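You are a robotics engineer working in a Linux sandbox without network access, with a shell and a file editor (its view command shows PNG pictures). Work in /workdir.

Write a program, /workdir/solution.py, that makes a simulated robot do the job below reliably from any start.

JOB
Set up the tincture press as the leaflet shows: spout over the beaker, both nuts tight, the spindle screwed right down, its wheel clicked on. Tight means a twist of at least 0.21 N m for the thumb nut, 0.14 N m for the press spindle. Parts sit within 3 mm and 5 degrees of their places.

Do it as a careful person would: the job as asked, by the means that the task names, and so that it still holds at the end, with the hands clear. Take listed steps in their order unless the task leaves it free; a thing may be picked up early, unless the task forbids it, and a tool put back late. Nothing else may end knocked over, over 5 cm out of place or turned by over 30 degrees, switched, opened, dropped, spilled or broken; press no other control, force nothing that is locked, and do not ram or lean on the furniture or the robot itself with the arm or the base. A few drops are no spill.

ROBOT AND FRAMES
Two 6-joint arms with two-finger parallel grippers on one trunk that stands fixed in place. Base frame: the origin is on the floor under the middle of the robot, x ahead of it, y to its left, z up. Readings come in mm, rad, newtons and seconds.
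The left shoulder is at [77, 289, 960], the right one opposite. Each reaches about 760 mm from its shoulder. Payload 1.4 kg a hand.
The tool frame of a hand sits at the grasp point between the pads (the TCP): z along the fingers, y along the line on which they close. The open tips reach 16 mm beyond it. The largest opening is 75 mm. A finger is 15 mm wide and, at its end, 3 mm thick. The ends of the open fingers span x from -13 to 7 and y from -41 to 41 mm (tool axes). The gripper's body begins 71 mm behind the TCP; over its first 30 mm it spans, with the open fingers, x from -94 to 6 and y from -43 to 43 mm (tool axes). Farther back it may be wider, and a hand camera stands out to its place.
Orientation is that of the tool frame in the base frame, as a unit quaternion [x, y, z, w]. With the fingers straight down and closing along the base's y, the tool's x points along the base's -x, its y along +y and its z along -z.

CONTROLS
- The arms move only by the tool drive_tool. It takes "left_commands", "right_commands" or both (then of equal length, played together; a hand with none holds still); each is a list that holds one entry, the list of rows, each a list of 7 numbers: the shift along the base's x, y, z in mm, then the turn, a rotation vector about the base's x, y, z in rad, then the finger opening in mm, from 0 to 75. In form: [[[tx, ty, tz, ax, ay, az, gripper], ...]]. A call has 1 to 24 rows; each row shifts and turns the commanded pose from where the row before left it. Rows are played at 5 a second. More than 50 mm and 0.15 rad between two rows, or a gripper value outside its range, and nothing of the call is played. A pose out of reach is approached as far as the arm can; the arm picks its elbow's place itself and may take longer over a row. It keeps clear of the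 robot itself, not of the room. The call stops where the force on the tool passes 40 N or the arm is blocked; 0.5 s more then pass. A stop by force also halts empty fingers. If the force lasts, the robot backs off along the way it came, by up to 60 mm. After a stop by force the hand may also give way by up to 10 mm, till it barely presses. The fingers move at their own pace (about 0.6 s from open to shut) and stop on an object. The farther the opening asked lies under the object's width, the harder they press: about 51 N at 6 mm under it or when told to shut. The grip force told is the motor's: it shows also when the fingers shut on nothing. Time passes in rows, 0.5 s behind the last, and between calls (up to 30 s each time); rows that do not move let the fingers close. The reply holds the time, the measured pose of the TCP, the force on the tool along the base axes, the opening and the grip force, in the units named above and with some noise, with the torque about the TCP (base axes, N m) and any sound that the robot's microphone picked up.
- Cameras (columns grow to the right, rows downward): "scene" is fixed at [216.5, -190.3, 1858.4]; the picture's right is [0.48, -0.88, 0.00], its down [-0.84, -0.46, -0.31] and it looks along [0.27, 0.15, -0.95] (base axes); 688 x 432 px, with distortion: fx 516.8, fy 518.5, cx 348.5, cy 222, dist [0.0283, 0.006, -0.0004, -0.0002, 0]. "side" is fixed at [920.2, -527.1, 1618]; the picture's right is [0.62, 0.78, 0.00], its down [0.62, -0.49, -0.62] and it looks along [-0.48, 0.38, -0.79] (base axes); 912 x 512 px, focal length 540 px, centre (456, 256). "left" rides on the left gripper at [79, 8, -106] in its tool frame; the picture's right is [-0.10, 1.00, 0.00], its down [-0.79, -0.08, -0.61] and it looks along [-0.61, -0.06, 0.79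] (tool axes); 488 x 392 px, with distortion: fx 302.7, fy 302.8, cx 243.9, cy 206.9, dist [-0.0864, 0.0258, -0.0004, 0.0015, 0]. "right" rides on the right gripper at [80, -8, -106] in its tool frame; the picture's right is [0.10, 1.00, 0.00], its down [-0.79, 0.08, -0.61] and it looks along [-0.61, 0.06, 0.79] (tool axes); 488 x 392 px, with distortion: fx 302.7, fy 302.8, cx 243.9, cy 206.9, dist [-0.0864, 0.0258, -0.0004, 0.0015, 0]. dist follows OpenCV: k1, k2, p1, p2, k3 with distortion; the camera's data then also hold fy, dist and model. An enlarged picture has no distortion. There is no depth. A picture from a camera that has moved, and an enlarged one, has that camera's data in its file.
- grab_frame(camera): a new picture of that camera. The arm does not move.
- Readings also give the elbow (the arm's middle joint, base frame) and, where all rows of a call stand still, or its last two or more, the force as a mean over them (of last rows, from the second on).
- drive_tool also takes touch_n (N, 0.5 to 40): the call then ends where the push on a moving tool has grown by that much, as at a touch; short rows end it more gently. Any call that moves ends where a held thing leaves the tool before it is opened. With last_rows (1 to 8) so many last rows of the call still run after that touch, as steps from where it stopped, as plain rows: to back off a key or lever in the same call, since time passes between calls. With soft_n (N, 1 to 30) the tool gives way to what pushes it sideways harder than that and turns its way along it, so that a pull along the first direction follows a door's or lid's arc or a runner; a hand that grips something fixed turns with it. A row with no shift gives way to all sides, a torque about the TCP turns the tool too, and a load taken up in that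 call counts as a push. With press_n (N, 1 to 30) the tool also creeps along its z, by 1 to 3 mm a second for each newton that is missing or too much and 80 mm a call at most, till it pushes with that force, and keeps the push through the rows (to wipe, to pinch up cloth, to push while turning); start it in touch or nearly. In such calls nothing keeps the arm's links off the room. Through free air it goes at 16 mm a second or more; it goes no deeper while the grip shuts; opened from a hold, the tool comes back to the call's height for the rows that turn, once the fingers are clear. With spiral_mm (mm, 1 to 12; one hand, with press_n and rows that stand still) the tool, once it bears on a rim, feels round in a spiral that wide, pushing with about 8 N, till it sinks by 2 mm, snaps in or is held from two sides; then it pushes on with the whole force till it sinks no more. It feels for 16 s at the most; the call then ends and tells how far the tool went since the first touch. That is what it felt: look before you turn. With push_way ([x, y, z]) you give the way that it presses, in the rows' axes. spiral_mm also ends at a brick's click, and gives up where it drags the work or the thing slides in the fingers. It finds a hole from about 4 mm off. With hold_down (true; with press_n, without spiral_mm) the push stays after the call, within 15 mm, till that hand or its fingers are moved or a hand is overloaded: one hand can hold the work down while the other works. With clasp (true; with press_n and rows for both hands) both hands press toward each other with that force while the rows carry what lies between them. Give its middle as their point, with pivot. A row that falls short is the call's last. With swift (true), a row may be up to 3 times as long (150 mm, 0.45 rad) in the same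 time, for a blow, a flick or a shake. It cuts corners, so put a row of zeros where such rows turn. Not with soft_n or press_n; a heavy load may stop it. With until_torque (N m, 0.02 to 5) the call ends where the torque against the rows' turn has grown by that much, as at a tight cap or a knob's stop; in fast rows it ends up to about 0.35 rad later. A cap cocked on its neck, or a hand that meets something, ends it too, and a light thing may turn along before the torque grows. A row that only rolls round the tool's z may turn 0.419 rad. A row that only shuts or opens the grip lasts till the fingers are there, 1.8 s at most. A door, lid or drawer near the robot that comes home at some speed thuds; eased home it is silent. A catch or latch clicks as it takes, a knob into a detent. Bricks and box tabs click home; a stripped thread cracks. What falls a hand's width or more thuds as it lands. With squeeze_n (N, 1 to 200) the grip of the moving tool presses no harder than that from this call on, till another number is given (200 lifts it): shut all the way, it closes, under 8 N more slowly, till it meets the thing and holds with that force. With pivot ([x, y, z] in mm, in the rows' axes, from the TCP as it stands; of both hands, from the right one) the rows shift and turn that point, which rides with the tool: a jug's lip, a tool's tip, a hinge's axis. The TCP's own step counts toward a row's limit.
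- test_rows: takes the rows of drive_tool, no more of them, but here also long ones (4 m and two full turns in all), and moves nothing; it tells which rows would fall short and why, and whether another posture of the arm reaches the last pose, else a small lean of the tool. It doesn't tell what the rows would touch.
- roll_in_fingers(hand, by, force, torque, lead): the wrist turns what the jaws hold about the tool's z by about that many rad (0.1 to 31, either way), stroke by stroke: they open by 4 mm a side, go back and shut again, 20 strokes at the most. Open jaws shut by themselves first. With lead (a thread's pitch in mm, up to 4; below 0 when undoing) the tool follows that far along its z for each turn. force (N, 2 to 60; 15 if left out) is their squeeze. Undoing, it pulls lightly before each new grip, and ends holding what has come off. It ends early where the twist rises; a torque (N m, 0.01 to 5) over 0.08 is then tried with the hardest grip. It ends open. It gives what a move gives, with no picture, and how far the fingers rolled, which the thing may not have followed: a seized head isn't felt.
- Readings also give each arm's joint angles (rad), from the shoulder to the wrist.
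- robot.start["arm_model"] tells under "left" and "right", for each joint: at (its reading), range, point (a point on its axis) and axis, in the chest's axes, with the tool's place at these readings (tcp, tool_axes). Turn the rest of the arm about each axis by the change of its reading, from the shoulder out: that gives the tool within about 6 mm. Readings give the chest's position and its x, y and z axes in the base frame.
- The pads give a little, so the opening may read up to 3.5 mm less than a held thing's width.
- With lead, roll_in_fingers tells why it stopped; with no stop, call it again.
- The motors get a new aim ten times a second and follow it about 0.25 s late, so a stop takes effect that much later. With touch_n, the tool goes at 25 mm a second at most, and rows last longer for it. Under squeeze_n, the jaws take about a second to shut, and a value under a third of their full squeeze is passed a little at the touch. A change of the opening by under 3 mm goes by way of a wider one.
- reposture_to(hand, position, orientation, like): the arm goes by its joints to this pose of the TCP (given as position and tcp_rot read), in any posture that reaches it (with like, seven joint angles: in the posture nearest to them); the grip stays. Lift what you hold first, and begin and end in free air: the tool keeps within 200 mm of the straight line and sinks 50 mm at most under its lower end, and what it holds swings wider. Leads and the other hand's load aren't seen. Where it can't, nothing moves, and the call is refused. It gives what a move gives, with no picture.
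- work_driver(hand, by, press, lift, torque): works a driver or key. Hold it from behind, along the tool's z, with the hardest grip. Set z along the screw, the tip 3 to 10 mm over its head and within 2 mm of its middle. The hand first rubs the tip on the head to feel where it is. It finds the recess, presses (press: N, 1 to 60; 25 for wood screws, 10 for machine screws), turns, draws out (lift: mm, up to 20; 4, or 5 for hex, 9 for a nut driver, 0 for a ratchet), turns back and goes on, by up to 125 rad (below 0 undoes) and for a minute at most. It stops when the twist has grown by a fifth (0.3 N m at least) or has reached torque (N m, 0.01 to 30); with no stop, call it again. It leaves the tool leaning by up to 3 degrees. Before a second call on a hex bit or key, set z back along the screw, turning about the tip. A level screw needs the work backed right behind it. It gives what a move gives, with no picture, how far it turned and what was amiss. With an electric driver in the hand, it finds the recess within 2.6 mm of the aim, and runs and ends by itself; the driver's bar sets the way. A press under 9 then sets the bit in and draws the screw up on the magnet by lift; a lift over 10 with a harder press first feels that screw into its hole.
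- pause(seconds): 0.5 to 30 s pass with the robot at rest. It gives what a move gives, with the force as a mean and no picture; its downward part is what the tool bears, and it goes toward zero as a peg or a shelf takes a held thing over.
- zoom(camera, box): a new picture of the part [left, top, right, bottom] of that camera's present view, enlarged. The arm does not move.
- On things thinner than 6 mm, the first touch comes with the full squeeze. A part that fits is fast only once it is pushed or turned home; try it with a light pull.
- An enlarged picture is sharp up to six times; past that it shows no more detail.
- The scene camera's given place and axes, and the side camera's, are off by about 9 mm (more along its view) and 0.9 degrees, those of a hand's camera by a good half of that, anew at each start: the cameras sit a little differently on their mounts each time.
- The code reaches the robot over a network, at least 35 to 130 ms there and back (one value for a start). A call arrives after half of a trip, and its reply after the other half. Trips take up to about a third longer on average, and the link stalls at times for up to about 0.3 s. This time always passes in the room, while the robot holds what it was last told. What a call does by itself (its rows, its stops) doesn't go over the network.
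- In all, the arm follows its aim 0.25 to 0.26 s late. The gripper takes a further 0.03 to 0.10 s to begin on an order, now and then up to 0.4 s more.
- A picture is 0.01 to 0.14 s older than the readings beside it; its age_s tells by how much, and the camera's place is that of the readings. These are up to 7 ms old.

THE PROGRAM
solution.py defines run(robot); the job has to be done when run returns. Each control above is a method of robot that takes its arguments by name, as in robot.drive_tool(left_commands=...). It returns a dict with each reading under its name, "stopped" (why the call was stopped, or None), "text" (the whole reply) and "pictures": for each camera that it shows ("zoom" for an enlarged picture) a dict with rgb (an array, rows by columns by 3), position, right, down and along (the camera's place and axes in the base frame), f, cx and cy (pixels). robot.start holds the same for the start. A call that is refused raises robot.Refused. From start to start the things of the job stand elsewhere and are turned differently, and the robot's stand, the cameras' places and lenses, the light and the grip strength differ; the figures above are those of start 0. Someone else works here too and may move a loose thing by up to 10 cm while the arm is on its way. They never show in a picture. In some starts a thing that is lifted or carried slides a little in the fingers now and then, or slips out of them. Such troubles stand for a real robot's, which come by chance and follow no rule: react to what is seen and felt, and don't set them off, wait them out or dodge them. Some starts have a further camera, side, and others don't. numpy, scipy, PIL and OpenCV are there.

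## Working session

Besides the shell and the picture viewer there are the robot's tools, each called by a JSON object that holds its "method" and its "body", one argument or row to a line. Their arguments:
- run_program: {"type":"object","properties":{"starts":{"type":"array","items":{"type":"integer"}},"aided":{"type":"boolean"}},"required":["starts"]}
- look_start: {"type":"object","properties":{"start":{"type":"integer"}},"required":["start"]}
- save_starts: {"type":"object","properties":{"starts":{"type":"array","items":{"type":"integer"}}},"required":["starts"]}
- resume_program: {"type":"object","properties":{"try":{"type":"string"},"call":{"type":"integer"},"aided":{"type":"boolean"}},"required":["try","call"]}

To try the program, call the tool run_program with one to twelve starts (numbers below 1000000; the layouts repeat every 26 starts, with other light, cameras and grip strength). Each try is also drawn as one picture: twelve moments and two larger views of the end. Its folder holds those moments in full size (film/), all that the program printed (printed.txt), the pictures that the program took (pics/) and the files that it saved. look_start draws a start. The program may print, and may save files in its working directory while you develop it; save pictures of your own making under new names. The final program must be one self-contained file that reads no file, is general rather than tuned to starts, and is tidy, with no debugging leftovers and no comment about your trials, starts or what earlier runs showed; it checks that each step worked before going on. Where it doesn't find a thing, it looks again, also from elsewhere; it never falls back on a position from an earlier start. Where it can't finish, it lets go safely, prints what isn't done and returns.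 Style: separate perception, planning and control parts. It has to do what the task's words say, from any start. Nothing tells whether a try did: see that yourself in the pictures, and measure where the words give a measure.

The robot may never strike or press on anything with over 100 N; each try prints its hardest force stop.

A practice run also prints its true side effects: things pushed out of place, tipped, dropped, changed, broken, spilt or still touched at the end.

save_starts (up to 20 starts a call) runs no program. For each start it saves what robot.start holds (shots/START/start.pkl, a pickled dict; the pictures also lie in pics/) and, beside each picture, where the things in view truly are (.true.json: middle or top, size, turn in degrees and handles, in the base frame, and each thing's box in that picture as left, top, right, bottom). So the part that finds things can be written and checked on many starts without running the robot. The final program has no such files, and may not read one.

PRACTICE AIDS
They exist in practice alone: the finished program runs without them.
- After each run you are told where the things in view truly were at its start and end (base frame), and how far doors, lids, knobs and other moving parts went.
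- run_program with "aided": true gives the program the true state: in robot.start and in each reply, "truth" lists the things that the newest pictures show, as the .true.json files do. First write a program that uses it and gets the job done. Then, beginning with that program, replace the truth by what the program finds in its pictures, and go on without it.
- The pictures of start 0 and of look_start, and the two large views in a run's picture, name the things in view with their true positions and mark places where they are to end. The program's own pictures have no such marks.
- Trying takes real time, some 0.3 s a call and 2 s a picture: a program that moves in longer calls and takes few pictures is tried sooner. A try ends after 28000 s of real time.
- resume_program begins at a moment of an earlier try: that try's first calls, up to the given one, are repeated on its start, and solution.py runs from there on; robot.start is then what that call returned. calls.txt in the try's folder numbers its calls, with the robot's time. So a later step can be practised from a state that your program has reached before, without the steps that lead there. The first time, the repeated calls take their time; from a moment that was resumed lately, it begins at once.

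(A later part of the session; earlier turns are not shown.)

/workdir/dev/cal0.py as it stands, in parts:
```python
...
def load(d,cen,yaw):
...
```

```bash
cd /workdir && cat dev/lib0.py dev/vis0.py
```

```text
import numpy as np, time, pickle, os
from scipy.spatial.transform import Rotation as Rot
def Rdown(yaw, pitch=0.0):
    """fingers down; yaw about base z; pitch>0 turns camera toward straight down"""
    R0=np.array([[-1,0,0],[0,1,0],[0,0,-1.]])
    return Rot.from_euler('z',yaw).as_matrix()@Rot.from_euler('y',pitch).as_matrix()@R0
class Bot:
    def __init__(s,robot):
        s.r=robot; s.last=robot.start; s.log=[]; s.grip={'left':75,'right':75}
    def pose(s,h):
        return np.array(s.last[h+'_position'],float), Rot.from_quat(s.last[h+'_tcp_rot']).as_matrix()
    def call(s,name,**k):
        t=time.time(); r=getattr(s.r,name)(**k); s.dt=time.time()-t
        if 'left_position' in r: s.last=r
        return r
    def rows(s,h,p,R,step=40,astep=0.13):
        p0,R0=s.pose(h); d=np.array(p,float)-p0; rv=Rot.from_matrix(R@R0.T).as_rotvec()
        n=int(max(1,np.ceil(np.linalg.norm(d)/step),np.ceil(np.linalg.norm(rv)/astep)))
        return [[*(d/n),*(rv/n),s.grip[h]]]*n
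    def move(s,h,p,R,step=40,**k):
        rows=[[float(x) for x in r] for r in s.rows(h,p,R,step)]
        for i in range(0,len(rows),24):
            r=s.call('drive_tool',**{h+'_commands':[rows[i:i+24]]},**k)
        q,Q=s.pose(h)
        print('move',h,np.round(p),'err',np.round(q-p,1),np.round(np.degrees(Rot.from_matrix(Q@R.T).as_rotvec()),1),r['stopped'],list(r.get('pictures',{})),'dt %.1f'%s.dt,'t',r['t'])
        return r
    def snap(s,cam,box=None,tag=''):
        r=s.call('grab_frame',camera=cam) if box is None else s.call('zoom',camera=cam,box=[int(b) for b in box])
        p=dict(r['pictures'][cam if box is None else 'zoom']); p['cam']=cam; p['tag']=tag; p['box']=box
        p['read']={k:v for k,v in s.last.items() if k not in('pictures','text','arm_model')}
        s.log.append(p); return p
    def save(s): pickle.dump(dict(log=s.log,start=s.r.start),open('log.pkl','wb'))
def proj(c,P):
    P=np.atleast_2d(P)-c['position']; x=P@c['right']/(P@c['along']); y=P@c['down']/(P@c['along'])
    if 'dist' in c:
        k=c['dist']; r2=x*x+y*y; g=1+k[0]*r2+k[1]*r2*r2
        x,y=x*g+2*k[2]*x*y+k[3]*(r2+2*x*x), y*g+k[2]*(r2+2*y*y)+2*k[3]*x*y
    return np.c_[c['f']*x+c['cx'],c.get('fy',c['f'])*y+c['cy']]
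def zoombox(c,P,rad,maxz=6):
    h,w=c['rgb'].shape[:2]; u=proj(c,P)[0]; d=(np.array(P)-c['position'])@c['along']
    hh=max(rad*c['f']/d,h/2/maxz); ww=hh*w/h
    u=np.clip(u,[ww,hh],[w-ww,h-hh])
    return [u[0]-ww,u[1]-hh,u[0]+ww,u[1]+hh]
SG={'left':-1,'right':1}
LIM=np.array([[-2.583,3.019],[-1.536,2.059],[0.035,3.054],[-1.536,1.536],[0.035,3.107],[-2.059,2.059]])
L1,L2,DL=264.,np.hypot(60,245),np.arctan2(60,245)
def Rx(a): c,s=np.cos(a),np.sin(a); return np.array([[1,0,0],[0,c,-s],[0,s,c]])
def Ry(a): c,s=np.cos(a),np.sin(a); return np.array([[c,0,s],[0,1,0],[-s,0,c]])
def Rz(a): c,s=np.cos(a),np.sin(a); return np.array([[c,-s,0],[s,c,0],[0,0,1]])
def ik(h,p,R):
    s=SG[h]; W=np.array(p)-166.3*R[:,2]-44*R[:,0]-[60,-300*s,960]
    az=np.arctan2(W[1],W[0]); Q=Rz(-az)@R; z=Q[:,2]
    q5=np.arccos(np.clip(s*z[1],-1,1)); phi=np.arctan2(z[0],z[2])%(2*np.pi)
    x=(Ry(phi)@Rx(s*q5)).T@Q[:,0]; q6=np.arctan2(-x[2],x[0])
    r=np.hypot(W[0],W[1])-20-74*np.sin(phi); zz=W[2]-74*np.cos(phi)
    c=(r*r+zz*zz-L1*L1-L2*L2)/(2*L1*L2)
    if abs(c)>1: return None
    e=np.arccos(c); q2=np.arctan2(r,zz)-np.arctan2(L2*np.sin(e),L1+L2*c); q3=e+DL
    return np.array([s*az,q2,q3,phi-q2-q3,q5,q6])
def margin(h,p,R):
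    q=ik(h,p,R)
    return -1 if q is None else min((q-LIM[:,0]).min(),(LIM[:,1]-q).min())
def fk(h,q):
    s=SG[h]; R=Rz(s*q[0]); p=np.array([60,-300*s,960.])+R@[20,0,0]
    R=R@Ry(q[1]); p=p+R@[0,0,264]; R=R@Ry(q[2]); p=p+R@[-60,0,245]; R=R@Ry(q[3]); p=p+R@[0,0,74]
    R=R@Rx(s*q[4])@Ry(q[5])@np.array([[1,0,0],[0,0,s],[0,-s,0]])
    return p+R@[44,0,166.3],R
def q6(a): return np.array(a)[[0,1,3,4,5,6]]
def lookpose(h,T,yaw,pitch,dist,ang=0.33):
    R=Rdown(yaw,pitch); cam=np.array([79,-8*SG[h],-106.])
    return np.array(T)-R@(cam+dist*np.array([-np.sin(ang),0,np.cos(ang)])),R
def azim(h,p): return np.arctan2(p[1]+300*SG[h],p[0]-60)
import numpy as np, cv2
from scipy.spatial.transform import Rotation as Rot
def rotvec(v): return Rot.from_rotvec(v).as_matrix()
class Lathe:
    def __init__(s,profile,at=(0,0),faint=()):
        s.profile=np.array(profile,float); s.at=np.array([*at,0.]); s.faint=faint
        s.z0=s.profile[:,1].min(); s.size=(np.array([s.profile[:,0].max(),np.ptp(s.profile[:,1])])*4).astype(int)+3
        poly=(s.profile-[0,s.z0])*4; poly[s.profile[:,0]==0,0]=-8
        g=np.zeros((s.size[1]+2,s.size[0]+8),np.uint8); cv2.fillPoly(g,[np.round((poly+[8,1])*16).astype(np.int32)],1,shift=4)
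        s.grid=cv2.erode(g,np.ones((3,3),np.uint8))[:,8:]>0
    def inside(s,P):
        r=np.hypot(P[...,0]-s.at[0],P[...,1]-s.at[1])*4+.5; z=(P[...,2]-s.z0)*4+1.5
        return s.grid[np.clip(z,0,s.grid.shape[0]-1).astype(int),np.clip(r,0,s.grid.shape[1]-1).astype(int)]
    def edges(s,eye,step,n=None):
        P,T=[],[]; e=eye-s.at; rho,th=np.hypot(e[0],e[1])+1e-9,np.arctan2(e[1],e[0])
        for i,((r,z),(r1,z1)) in enumerate(zip(s.profile,np.roll(s.profile,-1,0))):
            if r>0 and i not in s.faint:
                a=np.linspace(0,2*np.pi,max(12,int(2*np.pi*round(r/2+.01)*2/step)) if n is None else n,endpoint=False)
                P.append(np.c_[r*np.cos(a),r*np.sin(a),np.full(len(a),z)]); T.append(np.c_[-np.sin(a),np.cos(a),0*a])
            if z1>z and min(r,r1)>0:
                c=(r+(r1-r)*(e[2]-z)/(z1-z))/rho
                m=max(1,int(np.hypot(r1-r,z1-z)/step)) if n is None else n//6; t=(np.arange(m)+.5)/m
                if abs(c)<1 or n:
                    for a in th+np.arccos(np.clip(c,-1,1))*np.array([1,-1]):
                        u=np.array([np.cos(a),np.sin(a),0]); A=r*u+[0,0,z]; d=(r1-r)*u+[0,0,z1-z]
                        P.append(A+t[:,None]*d); T.append(np.tile(d/np.linalg.norm(d),(m,1)))
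        return np.vstack(P)+s.at,np.vstack(T)
class Block:
    def __init__(s,lo,hi): s.lo,s.hi=np.array(lo,float),np.array(hi,float)
    def inside(s,P): return ((P>s.lo+.3)&(P<s.hi-.3)).all(-1)
    def edges(s,eye,step,n=None):
        P,T=[],[]
        for k in range(3):
            m=max(1,int((s.hi[k]-s.lo[k])/step)) if n is None else (n//2 if k<2 else 2); t=(np.arange(m)+.5)/m
            for a in (s.lo,s.hi):
                for b in (s.lo,s.hi):
                    p=np.zeros((m,3)); p[:,k]=s.lo[k]+t*(s.hi[k]-s.lo[k]); p[:,(k+1)%3]=a[(k+1)%3]; p[:,(k+2)%3]=b[(k+2)%3]
                    P.append(p); T.append(np.tile(np.eye(3)[k],(m,1)))
        return np.vstack(P),np.vstack(T)
STEPS=np.cumsum(np.r_[1.,np.full(16,.6),np.full(40,1.2),np.full(50,3.)])
def visible(model,P,eye):
    d=eye-P; d/=np.linalg.norm(d,axis=1)[:,None]; Q=P[:,None]+d[:,None]*STEPS[:,None]
    ok=np.ones(len(P),bool)
    for m in model: ok&=~m.inside(Q).any(1)
    return ok
def outline(model,eye,step,n=None):
    E=[m.edges(eye,step,n) for m in model]
    return np.vstack([e[0] for e in E]),np.vstack([e[1] for e in E])
class Cam:
    def __init__(s,d):
        s.d=d; s.rgb=d['rgb']; s.pos=np.array(d['position'],float)
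        u,_,vt=np.linalg.svd(np.c_[d['right'],d['down'],d['along']]); s.R=u@vt
        s.f=np.array([d['f'],d.get('fy',d['f'])]); s.c=np.array([d['cx'],d['cy']]); s.k=d.get('dist')
        s.img=cv2.GaussianBlur(np.sqrt(s.rgb.astype(np.float32)+8)*16,(0,0),.8)
    def px(s,P):
        Q=(P-s.pos)@s.R; x=Q[...,:2]/Q[...,2:]
        if s.k is not None:
            k=s.k; a,b=x[...,0],x[...,1]; r2=np.minimum(a*a+b*b,2); g=1+k[0]*r2+k[1]*r2*r2
            x=np.stack([a*g+2*k[2]*a*b+k[3]*(r2+2*a*a),b*g+k[2]*(r2+2*b*b)+2*k[3]*a*b],-1)
        return x*s.f+s.c-OFF
OFF=0.0
def search(cam,u,n,L):
    k=np.arange(-L-1,L+2,dtype=np.float32); t=n[:,::-1]*[1,-1]; v=0
    for o in(-1.5,0,1.5):
        g=(u[:,None]+o*t[:,None]+k[:,None]*n[:,None]).astype(np.float32)
        v=v+cv2.remap(cam.img,g[...,0],g[...,1],cv2.INTER_LINEAR,borderMode=cv2.BORDER_REPLICATE)/3
    return np.linalg.norm(v[:,2:]-v[:,:-2],axis=2)/2,k[1:-1]
def match(cam,u,n,sig):
    L=int(2.5*sig)+2; g,k=search(cam,u,n,L)
    m=g[:,1:-1]; peak=(m>=g[:,:-2])&(m>g[:,2:]); den=g[:,:-2]-2*m+g[:,2:]
    off=k[1:-1]+np.where(peak,.5*(g[:,:-2]-g[:,2:])/np.minimum(den,-1e-6),0)
    w=peak*m*m/(m*m+16)*np.exp(-.5*(off/sig)**2)
    j=w.argmax(1); i=np.arange(len(u)); h,wd=cam.rgb.shape[:2]
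    ins=(u>3).all(1)&(u[:,0]<wd-4)&(u[:,1]<h-4)
    return off[i,j],w[i,j]*ins,ins
def normals(cam,P,T):
    u=cam.px(P); t=cam.px(P+.1*T)-u; t/=np.linalg.norm(t,axis=1)[:,None]+1e-12
    return u,t[:,::-1]*[1,-1]
def fit(cams,model,R,p,sigs=(8,6,4,3,2,1.5,1.2,1),prior=(.1,.1,.1,20,20,20),step=3):
    R0,p0=R,p; W=np.diag(1/np.array(prior,float)**2)
    for sig in sigs:
        E=[]
        for c in cams:
            eye=R.T@(c.pos-p); P,T=outline(model,eye,step); v=visible(model,P,eye); E.append((P[v],T[v]))
        for it in range(3):
            H=W.copy(); b=-W@np.r_[Rot.from_matrix(R@R0.T).as_rotvec(),p-p0]; sc=[]
            for c,(P,T) in zip(cams,E):
                X=P@R.T; u,n=normals(c,X+p,T@R.T); d,w,ins=match(c,u,n,sig); sc.append(w[ins])
                G=np.stack([((c.px(X+p+.1*e)-u)*n).sum(1)*10 for e in np.eye(3)],1); J=np.c_[np.cross(X,G),G]
                w=w/sig**2/4; H+=J.T@(J*w[:,None]); b+=J.T@(w*d)
            x=np.linalg.solve(H,b); R=rotvec(x[:3])@R; p=p+x[3:]
    return R,p,np.concatenate(sc).mean()
def draw(c,model,R,p,scale=1,col=(0,255,255),step=2,im=None):
    eye=R.T@(c.pos-p); P,T=outline(model,eye,step); P=P[visible(model,P,eye)]
    if im is None: im=cv2.resize(c.rgb,None,fx=scale,fy=scale,interpolation=cv2.INTER_CUBIC)
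    u=np.round((c.px(P@R.T+p)+.5)*scale-.5).astype(int); ok=(u>=0).all(1)&(u[:,0]<im.shape[1])&(u[:,1]<im.shape[0])
    im[u[ok,1],u[ok,0]]=col
    return im
def fitgeom(views,make,g,free,sigs=(3,2,1.5,1,1),prior=(.1,.1,.1,20,20,20),N=48):
    """views: list of [cams,R,p]; joint fit of the poses and the shape numbers"""
    g=dict(g)
    for sig in sigs:
      for it in range(2):
        model=make(g); alt=[make({**g,k:g[k]+.1}) for k in free]; nf=len(free); n=nf+6*len(views)
        H=np.diag(np.r_[np.full(nf,1.),np.tile(1/np.array(prior,float)**2,len(views))]); b=np.zeros(n); S=[]
        for i,(cams,R,p) in enumerate(views):
            for c in cams:
                eye=R.T@(c.pos-p); P,T=outline(model,eye,0,N); v=visible(model,P,eye)
                X=P[v]@R.T; u,nn=normals(c,X+p,T[v]@R.T); d,w,ins=match(c,u,nn,sig); S.append(w[ins].mean())
                G=np.stack([((c.px(X+p+.1*e)-u)*nn).sum(1)*10 for e in np.eye(3)],1); J=np.zeros((len(u),n))
                J[:,nf+6*i:nf+6*i+6]=np.c_[np.cross(X,G),G]
                for k,a in enumerate(alt): J[:,k]=((outline(a,eye,0,N)[0][v]-P[v])@R.T*G).sum(1)*10
                w=w/sig**2; H+=J.T@(J*w[:,None]); b+=J.T@(w*d)
        x=np.linalg.solve(H,b)
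        for k,name in enumerate(free): g[name]+=x[k]
        for i,v in enumerate(views): y=x[nf+6*i:nf+6*i+6]; v[1]=rotvec(y[:3])@v[1]; v[2]=v[2]+y[3:]
    print({k:round(float(v),2) for k,v in g.items()},np.round(S,2))
    return g
def coarse(c,model,R,p,rad,step=3):
    """best shift in the picture, applied along the table plane"""
    eye=R.T@(c.pos-p); P,T=outline(model,eye,step); v=visible(model,P,eye); u,n=normals(c,P[v]@R.T+p,T[v]@R.T)
    if not hasattr(c,'resp'):
        gx=cv2.Sobel(c.img,-1,1,0)/8; gy=cv2.Sobel(c.img,-1,0,1)/8; tot=np.sqrt((gx*gx+gy*gy).sum(2))+1e-3; c.resp=[]
        for a in np.arange(8)*np.pi/8:
            m=np.linalg.norm(gx*np.float32(np.cos(a))+gy*np.float32(np.sin(a)),axis=2)
            r=m*m/(m*m+25)*(m/tot)**6; c.resp.append(cv2.GaussianBlur(r,(0,0),1.2))
    o=np.round(np.arctan2(n[:,1],n[:,0])/np.pi*8).astype(int)%8; h,w=c.rgb.shape[:2]
    pad=[np.pad(r,rad) for r in c.resp]; S=np.zeros((2*rad+1,2*rad+1),np.float32); k=0
    for (x,y),oo in zip(np.round(u).astype(int),o):
        if 0<=x<w and 0<=y<h: S+=pad[oo][y:y+2*rad+1,x:x+2*rad+1]; k+=1
    y,x=np.unravel_index(S.argmax(),S.shape); C=P[v].mean(0)@R.T+p
    J=np.stack([c.px(C+e)-c.px(C) for e in np.eye(3)[:2]],1)
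    return p+np.r_[np.linalg.solve(J,[x-rad,y-rad]),0],S.max()/max(k,1)
```

```bash
cd /workdir && cat dev/geo0.py dev/cal0.py dev/stitch0.py dev/mont.py; cat solution.py; cat /tmp/c.py
```

```text
def makebase(g):
    post=[(0,g['t']),(g['r1'],g['t']),(g['r1'],g['zs']),(g['r2'],g['zs']),(g['r2'],g['h']),(0,g['h'])]
    return [Block((-g['w'],-g['d'],0),(g['w'],g['d'],g['t'])),Lathe(post,(g['px'],g['py'])),Lathe(post,(-g['px'],g['py'])),
      Lathe([(0,g['t']),(g['pf'],g['t']),(g['pn'],g['z1']),(g['pn'],g['z2']),(g['po'],g['z3']),(g['po'],g['pz']),(g['pi'],g['pz']),(g['pi'],g['pb']),(0,g['pb'])],(0,g['py'])),
      Lathe([(g['bi'],g['t']),(g['bo'],g['t']),(g['bo'],g['bz']),(g['bi'],g['bz'])],(0,g['by']))]
GB={'w': 88.0, 'd': 69., 'h': 189.0, 't': 12., 'r1': 9., 'r2': 4.85, 'zs': 103, 'px': 66.7, 'py': 31., 'pf': 30., 'pn': 21.7, 'z1': 23, 'z2': 62, 'po': 30, 'z3': 70, 'pz': 74.5, 'pi': 25, 'pb': 68, 'bi': 23.5, 'bo': 26.5, 'bz': 16, 'by': -38.}
BASE=makebase(GB)
def truth(b,name): return [t for t in b.r.start['truth'] if t['name']==name]
def jmove(b,h,p,R,**k):
    """joint-space line"""
    q0=q6(b.last[h+'_joint angles']); q1=ik(h,p,R); p0,R0=b.pose(h)
    n=int(max(1,np.ceil(np.abs(q1-q0).max()/.06))); rows=[]
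    for i in range(1,n+1):
        p1,R1=fk(h,q0+(q1-q0)*i/n); rows.append([*map(float,p1-p0),*map(float,Rot.from_matrix(R1@R0.T).as_rotvec()),b.grip[h]]); p0,R0=p1,R1
    for i in range(0,n,24): r=b.call('drive_tool',**{h+'_commands':[rows[i:i+24]]},**k)
    q,Q=b.pose(h); print('jmove',h,np.round(p),'err',np.round(q-p,1),r['stopped'],r[h+'_contact_force'])
def grip(b,h,w,**k):
    b.grip[h]=w; r=b.call('drive_tool',**{h+'_commands':[[[0,0,0,0,0,0,w]]]},**k); print('grip',r[h+'_gripper_width'],r[h+'_finger_force']); return r
GB.update({'t':11.8,'px':66.3,'py':31.3,'zs':103.8,'pn':21.9,'z2':60.5,'z3':69.3,'pz':74.9,'pi':24.9,'pb':69,'bi':23.3,'bo':26.9,'bz':17.5,'by':-39.3}); BASE=makebase(GB)
def camnow(b,h):
    c=dict(b.r.start['pictures'][h]); q,Q=b.pose(h); p0=np.array(b.r.start[h+'_position']); E=Q@Rot.from_quat(b.r.start[h+'_tcp_rot']).as_matrix().T
    c['position']=q+E@(c['position']-p0)
    for k in('right','down','along'): c[k]=E@c[k]
    return c
import sys; sys.path.insert(0,'/workdir/dev')
from vis0 import *; from mont import *; from lib0 import *
from scipy.optimize import least_squares
exec(open('/workdir/dev/geo0.py').read())
np.set_printoptions(precision=1,suppress=True,linewidth=200)
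def load(d,cen,yaw):
    import os
    if os.path.exists(d+'/fit.pkl'): return pickle.load(open(d+'/fit.pkl','rb'))
    L=pickle.load(open(d+'/log.pkl','rb'))['log']; O=[]
    for l in L:
        h=l['cam']
        if h not in SG: continue
        c=Cam(l); R=Rz(np.radians(yaw)); p=np.array([*cen,740.])
        p,s=coarse(c,BASE,R,p,90); R,p,s=fit([c],BASE,R,p,sigs=(8,6,6,4,4,3,3,2,2,1.5,1))
        tp=np.array(l['read'][h+'_position']); tR=Rot.from_quat(l['read'][h+'_tcp_rot']).as_matrix()
        O.append(dict(h=h,tag=l['tag'],s=s,q=q6(l['read'][h+'_joint angles']),qc=l.get('qc'),tp=tp,tR=tR,cp=c.pos,cR=c.R,R=R,p=p))
    pickle.dump(O,open(d+'/fit.pkl','wb')); return O
if __name__=='__main__':
    O=load('runs/011_start15',(389,-52),18)
    for o in O:
        if o['h']=='right' and o['tag'][0]=='b': print(o['tag'],'%.2f'%o['s'],(o['q']-o['qc'])*1000,(ik('right',o['tp'],o['tR'])-o['qc'])*1000,o['p']-[389,-52,740],Rot.from_matrix(o['R']@Rz(np.radians(-18))).as_rotvec()*1000)
    o=O[-1]; print(o['tR'].T@(o['cp']-o['tp']), (o['tR'].T@o['cR']).round(4).tolist(), o['tR'].tolist()[0])
import sys,glob; sys.path.insert(0,'/workdir/dev')
from vis0 import *; from mont import *; from lib0 import *
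def stitch(tiles):
    t0=tiles[0]; f=t0['f']; lo=np.min([[-t['cx']/t['f'],-t['cy']/t['f']] for t in tiles],0); hi=np.max([[(t['rgb'].shape[1]-t['cx'])/t['f'],(t['rgb'].shape[0]-t['cy'])/t['f']] for t in tiles],0)
    W,H=((hi-lo)*f).astype(int); acc=np.zeros((H,W,3),np.float32); wt=np.zeros((H,W),np.float32)
    for t in tiles:
        k=f/t['f']; M=np.array([[k,0,-lo[0]*f-k*t['cx']],[0,k,-lo[1]*f-k*t['cy']]]); h,w=t['rgb'].shape[:2]
        a=np.minimum.outer(np.minimum(np.arange(h),h-1-np.arange(h)),np.minimum(np.arange(w),w-1-np.arange(w))).astype(np.float32).clip(0,30)
        a=cv2.warpAffine(a,M,(W,H)); acc+=cv2.warpAffine(t['rgb'],M,(W,H),flags=cv2.INTER_CUBIC,borderMode=cv2.BORDER_REPLICATE)*a[...,None]; wt+=a
    return dict(t0,rgb=(acc/np.maximum(wt,1e-3)[...,None]).astype(np.uint8),f=f,cx=-lo[0]*f,cy=-lo[1]*f)
if __name__=='__main__':
    ims=[]
    for s in (4,9,10,13):
        L=pickle.load(open(f'/workdir/runs/012_start{s}/log.pkl','rb'))['log']; d=stitch([l for l in L if l['tag']=='tile']); c=Cam(d)
        y,x=np.meshgrid(np.arange(800,-100,-1.) if s==10 else np.arange(600,-600,-1.3333),np.arange(800,-50,-1.) if s==10 else np.arange(850,170,-1.3333)); u=c.px(np.stack([x,y,0*x+745],-1)).astype(np.float32)
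        ims.append(cv2.remap(d['rgb'],u[...,0],u[...,1],cv2.INTER_LINEAR)[:850 if s==10 else None])
    ims[2]=ims[2][:510*1]; mont(ims,2,760)
import sys,pickle,numpy as np,cv2
def mont(ims,cols,w,path='/tmp/m.png',labels=None):
    h=max(int(round(i.shape[0]*w/i.shape[1])) for i in ims)
    rows=-(-len(ims)//cols); M=np.zeros((rows*h,cols*w,3),np.uint8)
    for k,i in enumerate(ims):
        if i.ndim==2: i=np.dstack([i]*3)
        hh=int(round(i.shape[0]*w/i.shape[1])); j=cv2.resize(np.ascontiguousarray(i),(w,hh),interpolation=cv2.INTER_AREA if w<i.shape[1] else cv2.INTER_CUBIC)
        if labels: cv2.putText(j,str(labels[k]),(3,14),cv2.FONT_HERSHEY_SIMPLEX,0.45,(0,255,255),1)
        M[k//cols*h:k//cols*h+hh,k%cols*w:(k%cols+1)*w]=j
    cv2.imwrite(path,M[...,::-1])
if __name__=='__main__':
    L=pickle.load(open(sys.argv[1]+'/log.pkl','rb'))['log']
    idx=eval(sys.argv[2]); mont([L[i]['rgb'] for i in idx],int(sys.argv[3]),int(sys.argv[4]),labels=[f"{i} {L[i]['tag']}" for i in idx])
import numpy as np, time, pickle, os
from scipy.spatial.transform import Rotation as Rot
def Rdown(yaw, pitch=0.0):
    """fingers down; yaw about base z; pitch>0 turns camera toward straight down"""
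    R0=np.array([[-1,0,0],[0,1,0],[0,0,-1.]])
    return Rot.from_euler('z',yaw).as_matrix()@Rot.from_euler('y',pitch).as_matrix()@R0
class Bot:
    def __init__(s,robot):
        s.r=robot; s.last=robot.start; s.log=[]; s.grip={'left':75,'right':75}
    def pose(s,h):
        return np.array(s.last[h+'_position'],float), Rot.from_quat(s.last[h+'_tcp_rot']).as_matrix()
    def call(s,name,**k):
        t=time.time(); r=getattr(s.r,name)(**k); s.dt=time.time()-t
        if 'left_position' in r: s.last=r
        return r
    def rows(s,h,p,R,step=40,astep=0.13):
        p0,R0=s.pose(h); d=np.array(p,float)-p0; rv=Rot.from_matrix(R@R0.T).as_rotvec()
        n=int(max(1,np.ceil(np.linalg.norm(d)/step),np.ceil(np.linalg.norm(rv)/astep)))
        return [[*(d/n),*(rv/n),s.grip[h]]]*n
    def move(s,h,p,R,step=40,**k):
        rows=[[float(x) for x in r] for r in s.rows(h,p,R,step)]
        for i in range(0,len(rows),24):
            r=s.call('drive_tool',**{h+'_commands':[rows[i:i+24]]},**k)
        q,Q=s.pose(h)
        print('move',h,np.round(p),'err',np.round(q-p,1),np.round(np.degrees(Rot.from_matrix(Q@R.T).as_rotvec()),1),r['stopped'],list(r.get('pictures',{})),'dt %.1f'%s.dt,'t',r['t'])
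        return r
    def snap(s,cam,box=None,tag=''):
        r=s.call('grab_frame',camera=cam) if box is None else s.call('zoom',camera=cam,box=[int(b) for b in box])
        p=dict(r['pictures'][cam if box is None else 'zoom']); p['cam']=cam; p['tag']=tag; p['box']=box
        p['read']={k:v for k,v in s.last.items() if k not in('pictures','text','arm_model')}
        s.log.append(p); return p
    def save(s): pickle.dump(dict(log=s.log,start=s.r.start),open('log.pkl','wb'))
def proj(c,P):
    P=np.atleast_2d(P)-c['position']; x=P@c['right']/(P@c['along']); y=P@c['down']/(P@c['along'])
    if 'dist' in c:
        k=c['dist']; r2=x*x+y*y; g=1+k[0]*r2+k[1]*r2*r2
        x,y=x*g+2*k[2]*x*y+k[3]*(r2+2*x*x), y*g+k[2]*(r2+2*y*y)+2*k[3]*x*y
    return np.c_[c['f']*x+c['cx'],c.get('fy',c['f'])*y+c['cy']]
def zoombox(c,P,rad,maxz=6):
    h,w=c['rgb'].shape[:2]; u=proj(c,P)[0]; d=(np.array(P)-c['position'])@c['along']
    hh=max(rad*c['f']/d,h/2/maxz); ww=hh*w/h
    u=np.clip(u,[ww,hh],[w-ww,h-hh])
    return [u[0]-ww,u[1]-hh,u[0]+ww,u[1]+hh]
SG={'left':-1,'right':1}
LIM=np.array([[-2.583,3.019],[-1.536,2.059],[0.035,3.054],[-1.536,1.536],[0.035,3.107],[-2.059,2.059]])
L1,L2,DL=264.,np.hypot(60,245),np.arctan2(60,245)
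def Rx(a): c,s=np.cos(a),np.sin(a); return np.array([[1,0,0],[0,c,-s],[0,s,c]])
def Ry(a): c,s=np.cos(a),np.sin(a); return np.array([[c,0,s],[0,1,0],[-s,0,c]])
def Rz(a): c,s=np.cos(a),np.sin(a); return np.array([[c,-s,0],[s,c,0],[0,0,1]])
def ik(h,p,R):
    s=SG[h]; W=np.array(p)-166.3*R[:,2]-44*R[:,0]-[60,-300*s,960]
    az=np.arctan2(W[1],W[0]); Q=Rz(-az)@R; z=Q[:,2]
    q5=np.arccos(np.clip(s*z[1],-1,1)); phi=np.arctan2(z[0],z[2])%(2*np.pi)
    x=(Ry(phi)@Rx(s*q5)).T@Q[:,0]; q6=np.arctan2(-x[2],x[0])
    r=np.hypot(W[0],W[1])-20-74*np.sin(phi); zz=W[2]-74*np.cos(phi)
    c=(r*r+zz*zz-L1*L1-L2*L2)/(2*L1*L2)
    if abs(c)>1: return None
    e=np.arccos(c); q2=np.arctan2(r,zz)-np.arctan2(L2*np.sin(e),L1+L2*c); q3=e+DL
    return np.array([s*az,q2,q3,phi-q2-q3,q5,q6])
def margin(h,p,R):
    q=ik(h,p,R)
    return -1 if q is None else min((q-LIM[:,0]).min(),(LIM[:,1]-q).min())
def fk(h,q):
    s=SG[h]; R=Rz(s*q[0]); p=np.array([60,-300*s,960.])+R@[20,0,0]
    R=R@Ry(q[1]); p=p+R@[0,0,264]; R=R@Ry(q[2]); p=p+R@[-60,0,245]; R=R@Ry(q[3]); p=p+R@[0,0,74]
    R=R@Rx(s*q[4])@Ry(q[5])@np.array([[1,0,0],[0,0,s],[0,-s,0]])
    return p+R@[44,0,166.3],R
def q6(a): return np.array(a)[[0,1,3,4,5,6]]
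def lookpose(h,T,yaw,pitch,dist,ang=0.33):
    R=Rdown(yaw,pitch); cam=np.array([79,-8*SG[h],-106.])
    return np.array(T)-R@(cam+dist*np.array([-np.sin(ang),0,np.cos(ang)])),R
def azim(h,p): return np.arctan2(p[1]+300*SG[h],p[0]-60)
import numpy as np, cv2
from scipy.spatial.transform import Rotation as Rot
def rotvec(v): return Rot.from_rotvec(v).as_matrix()
class Lathe:
    def __init__(s,profile,at=(0,0),faint=()):
        s.profile=np.array(profile,float); s.at=np.array([*at,0.]); s.faint=faint
        s.z0=s.profile[:,1].min(); s.size=(np.array([s.profile[:,0].max(),np.ptp(s.profile[:,1])])*4).astype(int)+3
        poly=(s.profile-[0,s.z0])*4; poly[s.profile[:,0]==0,0]=-8
        g=np.zeros((s.size[1]+2,s.size[0]+8),np.uint8); cv2.fillPoly(g,[np.round((poly+[8,1])*16).astype(np.int32)],1,shift=4)
        s.grid=cv2.erode(g,np.ones((3,3),np.uint8))[:,8:]>0
    def inside(s,P):
        r=np.hypot(P[...,0]-s.at[0],P[...,1]-s.at[1])*4+.5; z=(P[...,2]-s.z0)*4+1.5
        return s.grid[np.clip(z,0,s.grid.shape[0]-1).astype(int),np.clip(r,0,s.grid.shape[1]-1).astype(int)]
    def edges(s,eye,step,n=None):
        P,T=[],[]; e=eye-s.at; rho,th=np.hypot(e[0],e[1])+1e-9,np.arctan2(e[1],e[0])
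        for i,((r,z),(r1,z1)) in enumerate(zip(s.profile,np.roll(s.profile,-1,0))):
            if r>0 and i not in s.faint:
                a=np.linspace(0,2*np.pi,max(12,int(2*np.pi*round(r/2+.01)*2/step)) if n is None else n,endpoint=False)
                P.append(np.c_[r*np.cos(a),r*np.sin(a),np.full(len(a),z)]); T.append(np.c_[-np.sin(a),np.cos(a),0*a])
            if z1>z and min(r,r1)>0:
                c=(r+(r1-r)*(e[2]-z)/(z1-z))/rho
                m=max(1,int(np.hypot(r1-r,z1-z)/step)) if n is None else n//6; t=(np.arange(m)+.5)/m
                if abs(c)<1 or n:
                    for a in th+np.arccos(np.clip(c,-1,1))*np.array([1,-1]):
                        u=np.array([np.cos(a),np.sin(a),0]); A=r*u+[0,0,z]; d=(r1-r)*u+[0,0,z1-z]
                        P.append(A+t[:,None]*d); T.append(np.tile(d/np.linalg.norm(d),(m,1)))
        return np.vstack(P)+s.at,np.vstack(T)
class Block:
    def __init__(s,lo,hi): s.lo,s.hi=np.array(lo,float),np.array(hi,float)
    def inside(s,P): return ((P>s.lo+.3)&(P<s.hi-.3)).all(-1)
    def edges(s,eye,step,n=None):
        P,T=[],[]
        for k in range(3):
            m=max(1,int((s.hi[k]-s.lo[k])/step)) if n is None else (n//2 if k<2 else 2); t=(np.arange(m)+.5)/m
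            for a in (s.lo,s.hi):
                for b in (s.lo,s.hi):
                    p=np.zeros((m,3)); p[:,k]=s.lo[k]+t*(s.hi[k]-s.lo[k]); p[:,(k+1)%3]=a[(k+1)%3]; p[:,(k+2)%3]=b[(k+2)%3]
                    P.append(p); T.append(np.tile(np.eye(3)[k],(m,1)))
        return np.vstack(P),np.vstack(T)
STEPS=np.cumsum(np.r_[1.,np.full(16,.6),np.full(40,1.2),np.full(50,3.)])
def visible(model,P,eye):
    d=eye-P; d/=np.linalg.norm(d,axis=1)[:,None]; Q=P[:,None]+d[:,None]*STEPS[:,None]
    ok=np.ones(len(P),bool)
    for m in model: ok&=~m.inside(Q).any(1)
    return ok
def outline(model,eye,step,n=None):
    E=[m.edges(eye,step,n) for m in model]
    return np.vstack([e[0] for e in E]),np.vstack([e[1] for e in E])
class Cam:
    def __init__(s,d):
        s.d=d; s.rgb=d['rgb']; s.pos=np.array(d['position'],float)
        u,_,vt=np.linalg.svd(np.c_[d['right'],d['down'],d['along']]); s.R=u@vt
        s.f=np.array([d['f'],d.get('fy',d['f'])]); s.c=np.array([d['cx'],d['cy']]); s.k=d.get('dist')
        s.img=cv2.GaussianBlur(np.sqrt(s.rgb.astype(np.float32)+8)*16,(0,0),.8)
    def px(s,P):
        Q=(P-s.pos)@s.R; x=Q[...,:2]/Q[...,2:]
        if s.k is not None:
            k=s.k; a,b=x[...,0],x[...,1]; r2=np.minimum(a*a+b*b,2); g=1+k[0]*r2+k[1]*r2*r2
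            x=np.stack([a*g+2*k[2]*a*b+k[3]*(r2+2*a*a),b*g+k[2]*(r2+2*b*b)+2*k[3]*a*b],-1)
        return x*s.f+s.c-OFF
OFF=0.0
def search(cam,u,n,L):
    k=np.arange(-L-1,L+2,dtype=np.float32); t=n[:,::-1]*[1,-1]; v=0
    for o in(-1.5,0,1.5):
        g=(u[:,None]+o*t[:,None]+k[:,None]*n[:,None]).astype(np.float32)
        v=v+cv2.remap(cam.img,g[...,0],g[...,1],cv2.INTER_LINEAR,borderMode=cv2.BORDER_REPLICATE)/3
    return np.linalg.norm(v[:,2:]-v[:,:-2],axis=2)/2,k[1:-1]
def match(cam,u,n,sig):
    L=int(2.5*sig)+2; g,k=search(cam,u,n,L)
    m=g[:,1:-1]; peak=(m>=g[:,:-2])&(m>g[:,2:]); den=g[:,:-2]-2*m+g[:,2:]
    off=k[1:-1]+np.where(peak,.5*(g[:,:-2]-g[:,2:])/np.minimum(den,-1e-6),0)
    w=peak*m*m/(m*m+16)*np.exp(-.5*(off/sig)**2)
    j=w.argmax(1); i=np.arange(len(u)); h,wd=cam.rgb.shape[:2]
    ins=(u>3).all(1)&(u[:,0]<wd-4)&(u[:,1]<h-4)
    return off[i,j],w[i,j]*ins,ins
def normals(cam,P,T):
    u=cam.px(P); t=cam.px(P+.1*T)-u; t/=np.linalg.norm(t,axis=1)[:,None]+1e-12
    return u,t[:,::-1]*[1,-1]
def fit(cams,model,R,p,sigs=(8,6,4,3,2,1.5,1.2,1),prior=(.1,.1,.1,20,20,20),step=3):
    R0,p0=R,p; W=np.diag(1/np.array(prior,float)**2)
    for sig in sigs:
        E=[]
        for c in cams:
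            eye=R.T@(c.pos-p); P,T=outline(model,eye,step); v=visible(model,P,eye); E.append((P[v],T[v]))
        for it in range(3):
            H=W.copy(); b=-W@np.r_[Rot.from_matrix(R@R0.T).as_rotvec(),p-p0]; sc=[]
            for c,(P,T) in zip(cams,E):
                X=P@R.T; u,n=normals(c,X+p,T@R.T); d,w,ins=match(c,u,n,sig); sc.append(w[ins])
                G=np.stack([((c.px(X+p+.1*e)-u)*n).sum(1)*10 for e in np.eye(3)],1); J=np.c_[np.cross(X,G),G]
                w=w/sig**2/4; H+=J.T@(J*w[:,None]); b+=J.T@(w*d)
            x=np.linalg.solve(H,b); R=rotvec(x[:3])@R; p=p+x[3:]
    return R,p,np.concatenate(sc).mean()
def draw(c,model,R,p,scale=1,col=(0,255,255),step=2,im=None):
    eye=R.T@(c.pos-p); P,T=outline(model,eye,step); P=P[visible(model,P,eye)]
    if im is None: im=cv2.resize(c.rgb,None,fx=scale,fy=scale,interpolation=cv2.INTER_CUBIC)
    u=np.round((c.px(P@R.T+p)+.5)*scale-.5).astype(int); ok=(u>=0).all(1)&(u[:,0]<im.shape[1])&(u[:,1]<im.shape[0])
    im[u[ok,1],u[ok,0]]=col
    return im
def fitgeom(views,make,g,free,sigs=(3,2,1.5,1,1),prior=(.1,.1,.1,20,20,20),N=48):
    """views: list of [cams,R,p]; joint fit of the poses and the shape numbers"""
    g=dict(g)
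    for sig in sigs:
      for it in range(2):
        model=make(g); alt=[make({**g,k:g[k]+.1}) for k in free]; nf=len(free); n=nf+6*len(views)
        H=np.diag(np.r_[np.full(nf,1.),np.tile(1/np.array(prior,float)**2,len(views))]); b=np.zeros(n); S=[]
        for i,(cams,R,p) in enumerate(views):
            for c in cams:
                eye=R.T@(c.pos-p); P,T=outline(model,eye,0,N); v=visible(model,P,eye)
                X=P[v]@R.T; u,nn=normals(c,X+p,T[v]@R.T); d,w,ins=match(c,u,nn,sig); S.append(w[ins].mean())
                G=np.stack([((c.px(X+p+.1*e)-u)*nn).sum(1)*10 for e in np.eye(3)],1); J=np.zeros((len(u),n))
                J[:,nf+6*i:nf+6*i+6]=np.c_[np.cross(X,G),G]
                for k,a in enumerate(alt): J[:,k]=((outline(a,eye,0,N)[0][v]-P[v])@R.T*G).sum(1)*10
                w=w/sig**2; H+=J.T@(J*w[:,None]); b+=J.T@(w*d)
        x=np.linalg.solve(H,b)
        for k,name in enumerate(free): g[name]+=x[k]
        for i,v in enumerate(views): y=x[nf+6*i:nf+6*i+6]; v[1]=rotvec(y[:3])@v[1]; v[2]=v[2]+y[3:]
    print({k:round(float(v),2) for k,v in g.items()},np.round(S,2))
    return g
def coarse(c,model,R,p,rad,step=3):
    """best shift in the picture, applied along the table plane"""
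    eye=R.T@(c.pos-p); P,T=outline(model,eye,step); v=visible(model,P,eye); u,n=normals(c,P[v]@R.T+p,T[v]@R.T)
    if not hasattr(c,'resp'):
        gx=cv2.Sobel(c.img,-1,1,0)/8; gy=cv2.Sobel(c.img,-1,0,1)/8; tot=np.sqrt((gx*gx+gy*gy).sum(2))+1e-3; c.resp=[]
        for a in np.arange(8)*np.pi/8:
            m=np.linalg.norm(gx*np.float32(np.cos(a))+gy*np.float32(np.sin(a)),axis=2)
            r=m*m/(m*m+25)*(m/tot)**6; c.resp.append(cv2.GaussianBlur(r,(0,0),1.2))
    o=np.round(np.arctan2(n[:,1],n[:,0])/np.pi*8).astype(int)%8; h,w=c.rgb.shape[:2]
    pad=[np.pad(r,rad) for r in c.resp]; S=np.zeros((2*rad+1,2*rad+1),np.float32); k=0
    for (x,y),oo in zip(np.round(u).astype(int),o):
        if 0<=x<w and 0<=y<h: S+=pad[oo][y:y+2*rad+1,x:x+2*rad+1]; k+=1
    y,x=np.unravel_index(S.argmax(),S.shape); C=P[v].mean(0)@R.T+p
    J=np.stack([c.px(C+e)-c.px(C) for e in np.eye(3)[:2]],1)
    return p+np.r_[np.linalg.solve(J,[x-rad,y-rad]),0],S.max()/max(k,1)
def makebase(g):
    post=[(0,g['t']),(g['r1'],g['t']),(g['r1'],g['zs']),(g['r2'],g['zs']),(g['r2'],g['h']),(0,g['h'])]
    return [Block((-g['w'],-g['d'],0),(g['w'],g['d'],g['t'])),Lathe(post,(g['px'],g['py'])),Lathe(post,(-g['px'],g['py'])),
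      Lathe([(0,g['t']),(g['pf'],g['t']),(g['pn'],g['z1']),(g['pn'],g['z2']),(g['po'],g['z3']),(g['po'],g['pz']),(g['pi'],g['pz']),(g['pi'],g['pb']),(0,g['pb'])],(0,g['py'])),
      Lathe([(g['bi'],g['t']),(g['bo'],g['t']),(g['bo'],g['bz']),(g['bi'],g['bz'])],(0,g['by']))]
GB={'w': 88.0, 'd': 69., 'h': 189.0, 't': 12., 'r1': 9., 'r2': 4.85, 'zs': 103, 'px': 66.7, 'py': 31., 'pf': 30., 'pn': 21.7, 'z1': 23, 'z2': 62, 'po': 30, 'z3': 70, 'pz': 74.5, 'pi': 25, 'pb': 68, 'bi': 23.5, 'bo': 26.5, 'bz': 16, 'by': -38.}
BASE=makebase(GB)
def truth(b,name): return [t for t in b.r.start['truth'] if t['name']==name]
def jmove(b,h,p,R,**k):
    """joint-space line"""
    q0=q6(b.last[h+'_joint angles']); q1=ik(h,p,R); p0,R0=b.pose(h)
    n=int(max(1,np.ceil(np.abs(q1-q0).max()/.06))); rows=[]
    for i in range(1,n+1):
        p1,R1=fk(h,q0+(q1-q0)*i/n); rows.append([*map(float,p1-p0),*map(float,Rot.from_matrix(R1@R0.T).as_rotvec()),b.grip[h]]); p0,R0=p1,R1
    for i in range(0,n,24): r=b.call('drive_tool',**{h+'_commands':[rows[i:i+24]]},**k)
    q,Q=b.pose(h); print('jmove',h,np.round(p),'err',np.round(q-p,1),r['stopped'],r[h+'_contact_force'])
def grip(b,h,w,**k):
    b.grip[h]=w; r=b.call('drive_tool',**{h+'_commands':[[[0,0,0,0,0,0,w]]]},**k); print('grip',r[h+'_gripper_width'],r[h+'_finger_force']); return r
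GB.update({'t':11.8,'px':66.3,'py':31.3,'zs':103.8,'pn':21.9,'z2':60.5,'z3':69.3,'pz':74.9,'pi':24.9,'pb':69,'bi':23.3,'bo':26.9,'bz':17.5,'by':-39.3}); BASE=makebase(GB)
def camnow(b,h):
    c=dict(b.r.start['pictures'][h]); q,Q=b.pose(h); p0=np.array(b.r.start[h+'_position']); E=Q@Rot.from_quat(b.r.start[h+'_tcp_rot']).as_matrix().T
    c['position']=q+E@(c['position']-p0)
    for k in('right','down','along'): c[k]=E@c[k]
    return c
import io,contextlib
def run(robot):
  with contextlib.redirect_stdout(io.StringIO()):
    b=Bot(robot)
    for h in SG:
        s=SG[h]; az=-s*2.35; J=np.array([60,-300*s,0])
        jmove(b,h,J+Rz(-s*.3)@[250,0,1015],Rdown(-s*.3))
        for w in (75,40):
            grip(b,h,w); b.snap(h,[122,130,366,326],'finger')
        b.grip[h]=75
        jmove(b,h,J+Rz(az)@[200,0,1015],Rdown(az))
    H,W=robot.start['pictures']['scene']['rgb'].shape[:2]
    r=b.call('grab_frame',camera='scene'); b.snap('scene',None,'full'); b.log[-1]['truth']=r['truth']
    for i in range(3):
        for j in range(3):
            x,y=j*(W-240)/2,i*(H-151)/2; b.snap('scene',[x,y,x+240,y+151],'tile')
    b.save()
import sys; sys.path.insert(0,'/workdir/dev')
from cal0 import *
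def chain(h,q):
    s=SG[h]; R=Rz(s*q[0]); P=[np.array([60,-300*s,960.])]; A=[np.array([0,0,s])]; p=P[0]+R@[20,0,0]
    for i,l in ((1,[0,0,264]),(2,[-60,0,245]),(3,[0,0,74])):
        P.append(p); A.append(R[:,1]); R=R@Ry(q[i]); p=p+R@l
    P.append(p); A.append(s*R[:,0]); R=R@Rx(s*q[4]); P.append(p); A.append(R[:,1])
    return np.array(P),np.array(A)
def grav(h,q):
    P,A=chain(h,q); p,R=fk(h,q); C=[(1,(P[1]+P[2])/2,1.2),(2,(P[2]+P[3])/2,.9),(3,P[4],.45),(5,p+R@[-44,0,-110],.8)]
    return np.array([sum(A[j]@np.cross(c-P[j],[0,0,-9.81*m]) for k,c,m in C if k>=j)/1000 for j in range(6)])
for d,cen,yaw in (('runs/011_start15',(389,-52),18),('runs/006_start1',(314,43),-83)):
  O=load(d,cen,yaw)
  for h in SG:
    V=[o for o in O if o['h']==h and o['s']>.55 and (o['tag']!='b' )]
    V=[o for o in V if o['tag'] in('r','base') or (h=='right' and o['tag'][1]=='0')]
    for mode in (0,1,2):
        def res(x):
            out=[]
            for o in V:
                dq=x[:6]/1000
                if mode>=1: dq=dq+np.r_[0,x[12:16],0]/1000*grav(h,o['q'])
                if mode>=2 and o['qc'] is not None and abs(o['qc']-o['q']).max()<.05: dq=dq-np.array([x[16],0,0,0,x[17],x[18]])/1000*np.clip((o['qc']-o['q'])/.004,-1,1)
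                p0,R0=fk(h,o['q']); p1,R1=fk(h,o['q']+dq); E=R1@R0.T
                cp=p1+E@(o['cp']-p0)+R1@x[6:9]; cR=E@o['cR']@rotvec(x[9:12]/1000); F=cR@o['cR'].T
                out+=[*(cp+F@(o['p']+[0,0,60]-o['cp'])-[*cen,800]),*(Rot.from_matrix(F@o['R']@Rz(np.radians(-yaw))).as_rotvec()*1000/3)]
            return np.r_[out,x[:6]/50,x[6:9]/4,x[9:12]/9,x[12:16]/10,x[16:]/4]
        r=least_squares(res,np.zeros(19),loss='soft_l1'); e=r.fun[:-19].reshape(-1,6)*[1,1,1,3,3,3]
        print(d[-8:],h,len(V),mode,'med',np.median(abs(e),0)*1.48,'x',r.x)
```

View /workdir/start0/pics/000_scene.png

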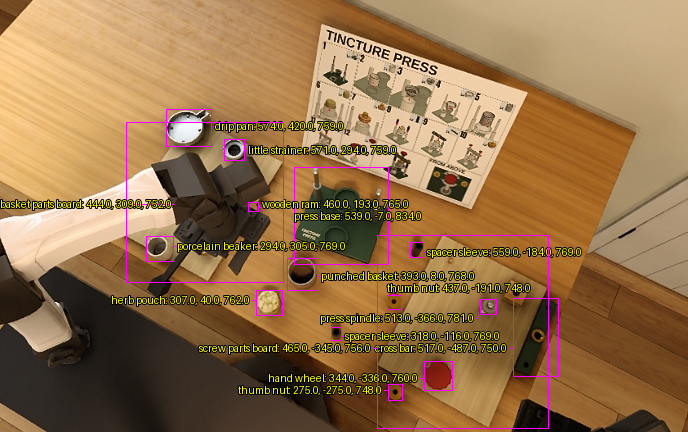

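```bash
cd /workdir && python3 -c "
import pickle,numpy as np
L=pickle.load(open('runs/010_start0/log.pkl','rb'))['log']
print([(i,l['tag'],l['cam']) for i,l in enumerate(L)])
import json,glob
print(open(glob.glob('shots/0/pics/*scene.true.json')[0]).read()[:3500] if glob.glob('shots/0/pics/*scene.true.json') else glob.glob('shots/0/*'))
"; python3 dev/stitch0.py
```

```text
[(0, 'grip1', 'side'), (1, 'grip1', 'side'), (2, 'grip0', 'side'), (3, 'grip0', 'side'), (4, 'press base', 'side'), (5, 'press base', 'scene'), (6, 'porcelain beaker', 'side'), (7, 'porcelain beaker', 'scene'), (8, 'little strainer', 'side'), (9, 'little strainer', 'scene'), (10, 'drip pan', 'side'), (11, 'drip pan', 'scene'), (12, 'punched basket', 'side'), (13, 'punched basket', 'scene'), (14, 'herb pouch', 'side'), (15, 'herb pouch', 'scene'), (16, 'wooden ram', 'side'), (17, 'wooden ram', 'scene'), (18, 'spacer sleeve', 'side'), (19, 'spacer sleeve', 'scene'), (20, 'spacer sleeve', 'side'), (21, 'spacer sleeve', 'scene'), (22, 'cross bar', 'side'), (23, 'cross bar', 'scene'), (24, 'thumb nut', 'side'), (25, 'thumb nut', 'scene'), (26, 'thumb nut', 'side'), (27, 'thumb nut', 'scene'), (28, 'press spindle', 'side'), (29, 'press spindle', 'scene'), (30, 'hand wheel', 'side'), (31, 'hand wheel', 'scene'), (32, 'press base', 'right'), (33, 'press base', 'right'), (34, 'porcelain beaker', 'left'), (35, 'porcelain beaker', 'left'), (36, 'little strainer', 'left'), (37, 'little strainer', 'left'), (38, 'drip pan', 'left'), (39, 'drip pan', 'left'), (40, 'punched basket', 'right'), (41, 'punched basket', 'right'), (42, 'herb pouch', 'left'), (43, 'herb pouch', 'left'), (44, 'wooden ram', 'left'), (45, 'wooden ram', 'left'), (46, 'spacer sleeve', 'right'), (47, 'spacer sleeve', 'right'), (48, 'spacer sleeve',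 'right'), (49, 'cross bar', 'right'), (50, 'thumb nut', 'right'), (51, 'thumb nut', 'right'), (52, 'press spindle', 'right'), (53, 'press spindle', 'right'), (54, 'hand wheel', 'right'), (55, 'hand wheel', 'right')]
{"time_s": 0.0, "things": [{"name": "press base", "centre": [539.0, -7.0, 834.0], "size": [176.0, 138.0, 189.0], "yaw": -81.0, "tilt": 0, "foot_top_z": [740.0, 929.0], "box": [294, 167, 388, 264]}, {"name": "porcelain beaker", "centre": [294.0, 305.0, 769.0], "size": [44.0, 44.0, 42.0], "yaw": 46.0, "tilt": 0, "foot_top_z": [748.0, 790.0], "box": [146, 236, 173, 261]}, {"name": "little strainer", "centre": [571.0, 294.0, 759.0], "size": [47.0, 47.0, 23.0], "yaw": -75.0, "tilt": 0, "foot_top_z": [748.0, 771.0], "box": [224, 139, 244, 160]}, {"name": "drip pan", "centre": [574.0, 420.0, 759.0], "size": [84.0, 108.0, 23.0], "yaw": 69.0, "tilt": 0, "foot_top_z": [748.0, 771.0], "box": [166, 109, 211, 146]}, {"name": "punched basket", "centre": [393.0, 8.0, 768.0], "size": [58.0, 58.0, 56.0], "yaw": -167.0, "tilt": 0, "foot_top_z": [740.0, 796.0], "box": [287, 258, 317, 290]}, {"name": "herb pouch", "centre": [307.0, 40.0, 762.0], "size": [48.0, 48.0, 44.0], "yaw": -19.0, "tilt": 0, "foot_top_z": [740.0, 784.0], "box": [256, 290, 282, 315]}, {"name": "wooden ram", "centre": [460.0, 193.0, 765.0], "size": [51.0, 51.0, 34.0], "yaw": 66.0, "tilt": 0, "foot_top_z": [748.0, 782.0], "box": [248, 202, 258, 211]}, {"name": "spacer sleeve", "centre": [559.0, -184.0, 769.0], "size": [20.0, 20.0, 58.0], "yaw": -33.0, "tilt": 0, "foot_top_z": [740.0, 798.0], "box": [410, 242, 423, 257]}, {"name": "spacer sleeve", "centre": [318.0, -116.0, 769.0], "size": [20.0, 20.0, 58.0], "yaw": 149.0, "tilt": 0, "foot_top_z": [740.0, 798.0], "box": [331, 327, 341, 340]}, {"name": "cross bar",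 "centre": [517.0, -487.0, 750.0], "size": [164.0, 30.0, 21.0], "yaw": 1.0, "tilt": 0, "foot_top_z": [740.0, 761.0], "box": [513, 298, 558, 376]}, {"name": "thumb nut", "centre": [437.0, -191.0, 748.0], "size": [30.0, 30.0, 16.0], "yaw": -14.0, "tilt": 0, "foot_top_z": [740.0, 756.0], "box": [387, 295, 401, 309]}, {"name": "thumb nut", "centre": [275.0, -275.0, 748.0], "size": [30.0, 30.0, 16.0], "yaw": 96.0, "tilt": 0, "foot_top_z": [740.0, 756.0], "box": [388, 384, 402, 400]}, {"name": "press spindle", "centre": [513.0, -366.0, 781.0], "size": [28.0, 28.0, 67.0], "yaw": 101.0, "tilt": 0, "foot_top_z": [748.0, 815.0], "box": [480, 299, 496, 314]}, {"name": "hand wheel", "centre": [344.0, -336.0, 760.0], "size": [57.0, 57.0, 24.0], "yaw": -17.0, "tilt": 0, "foot_top_z": [748.0, 772.0], "box": [424, 361, 452, 390]}, {"name": "basket parts board", "centre": [444.0, 309.0, 752.0], "size": [250.0, 320.0, 25.0], "yaw": -90.0, "tilt": 0, "foot_top_z": [740.0, 765.0], "box": [126, 122, 283, 282]}, {"name": "screw parts board", "centre": [465.0, -345.0, 756.0], "size": [250.0, 320.0, 32.0], "yaw": -90.0, "tilt": 0, "foot_top_z": [740.0, 772.0], "box": [377, 235, 548, 428]}]}
```

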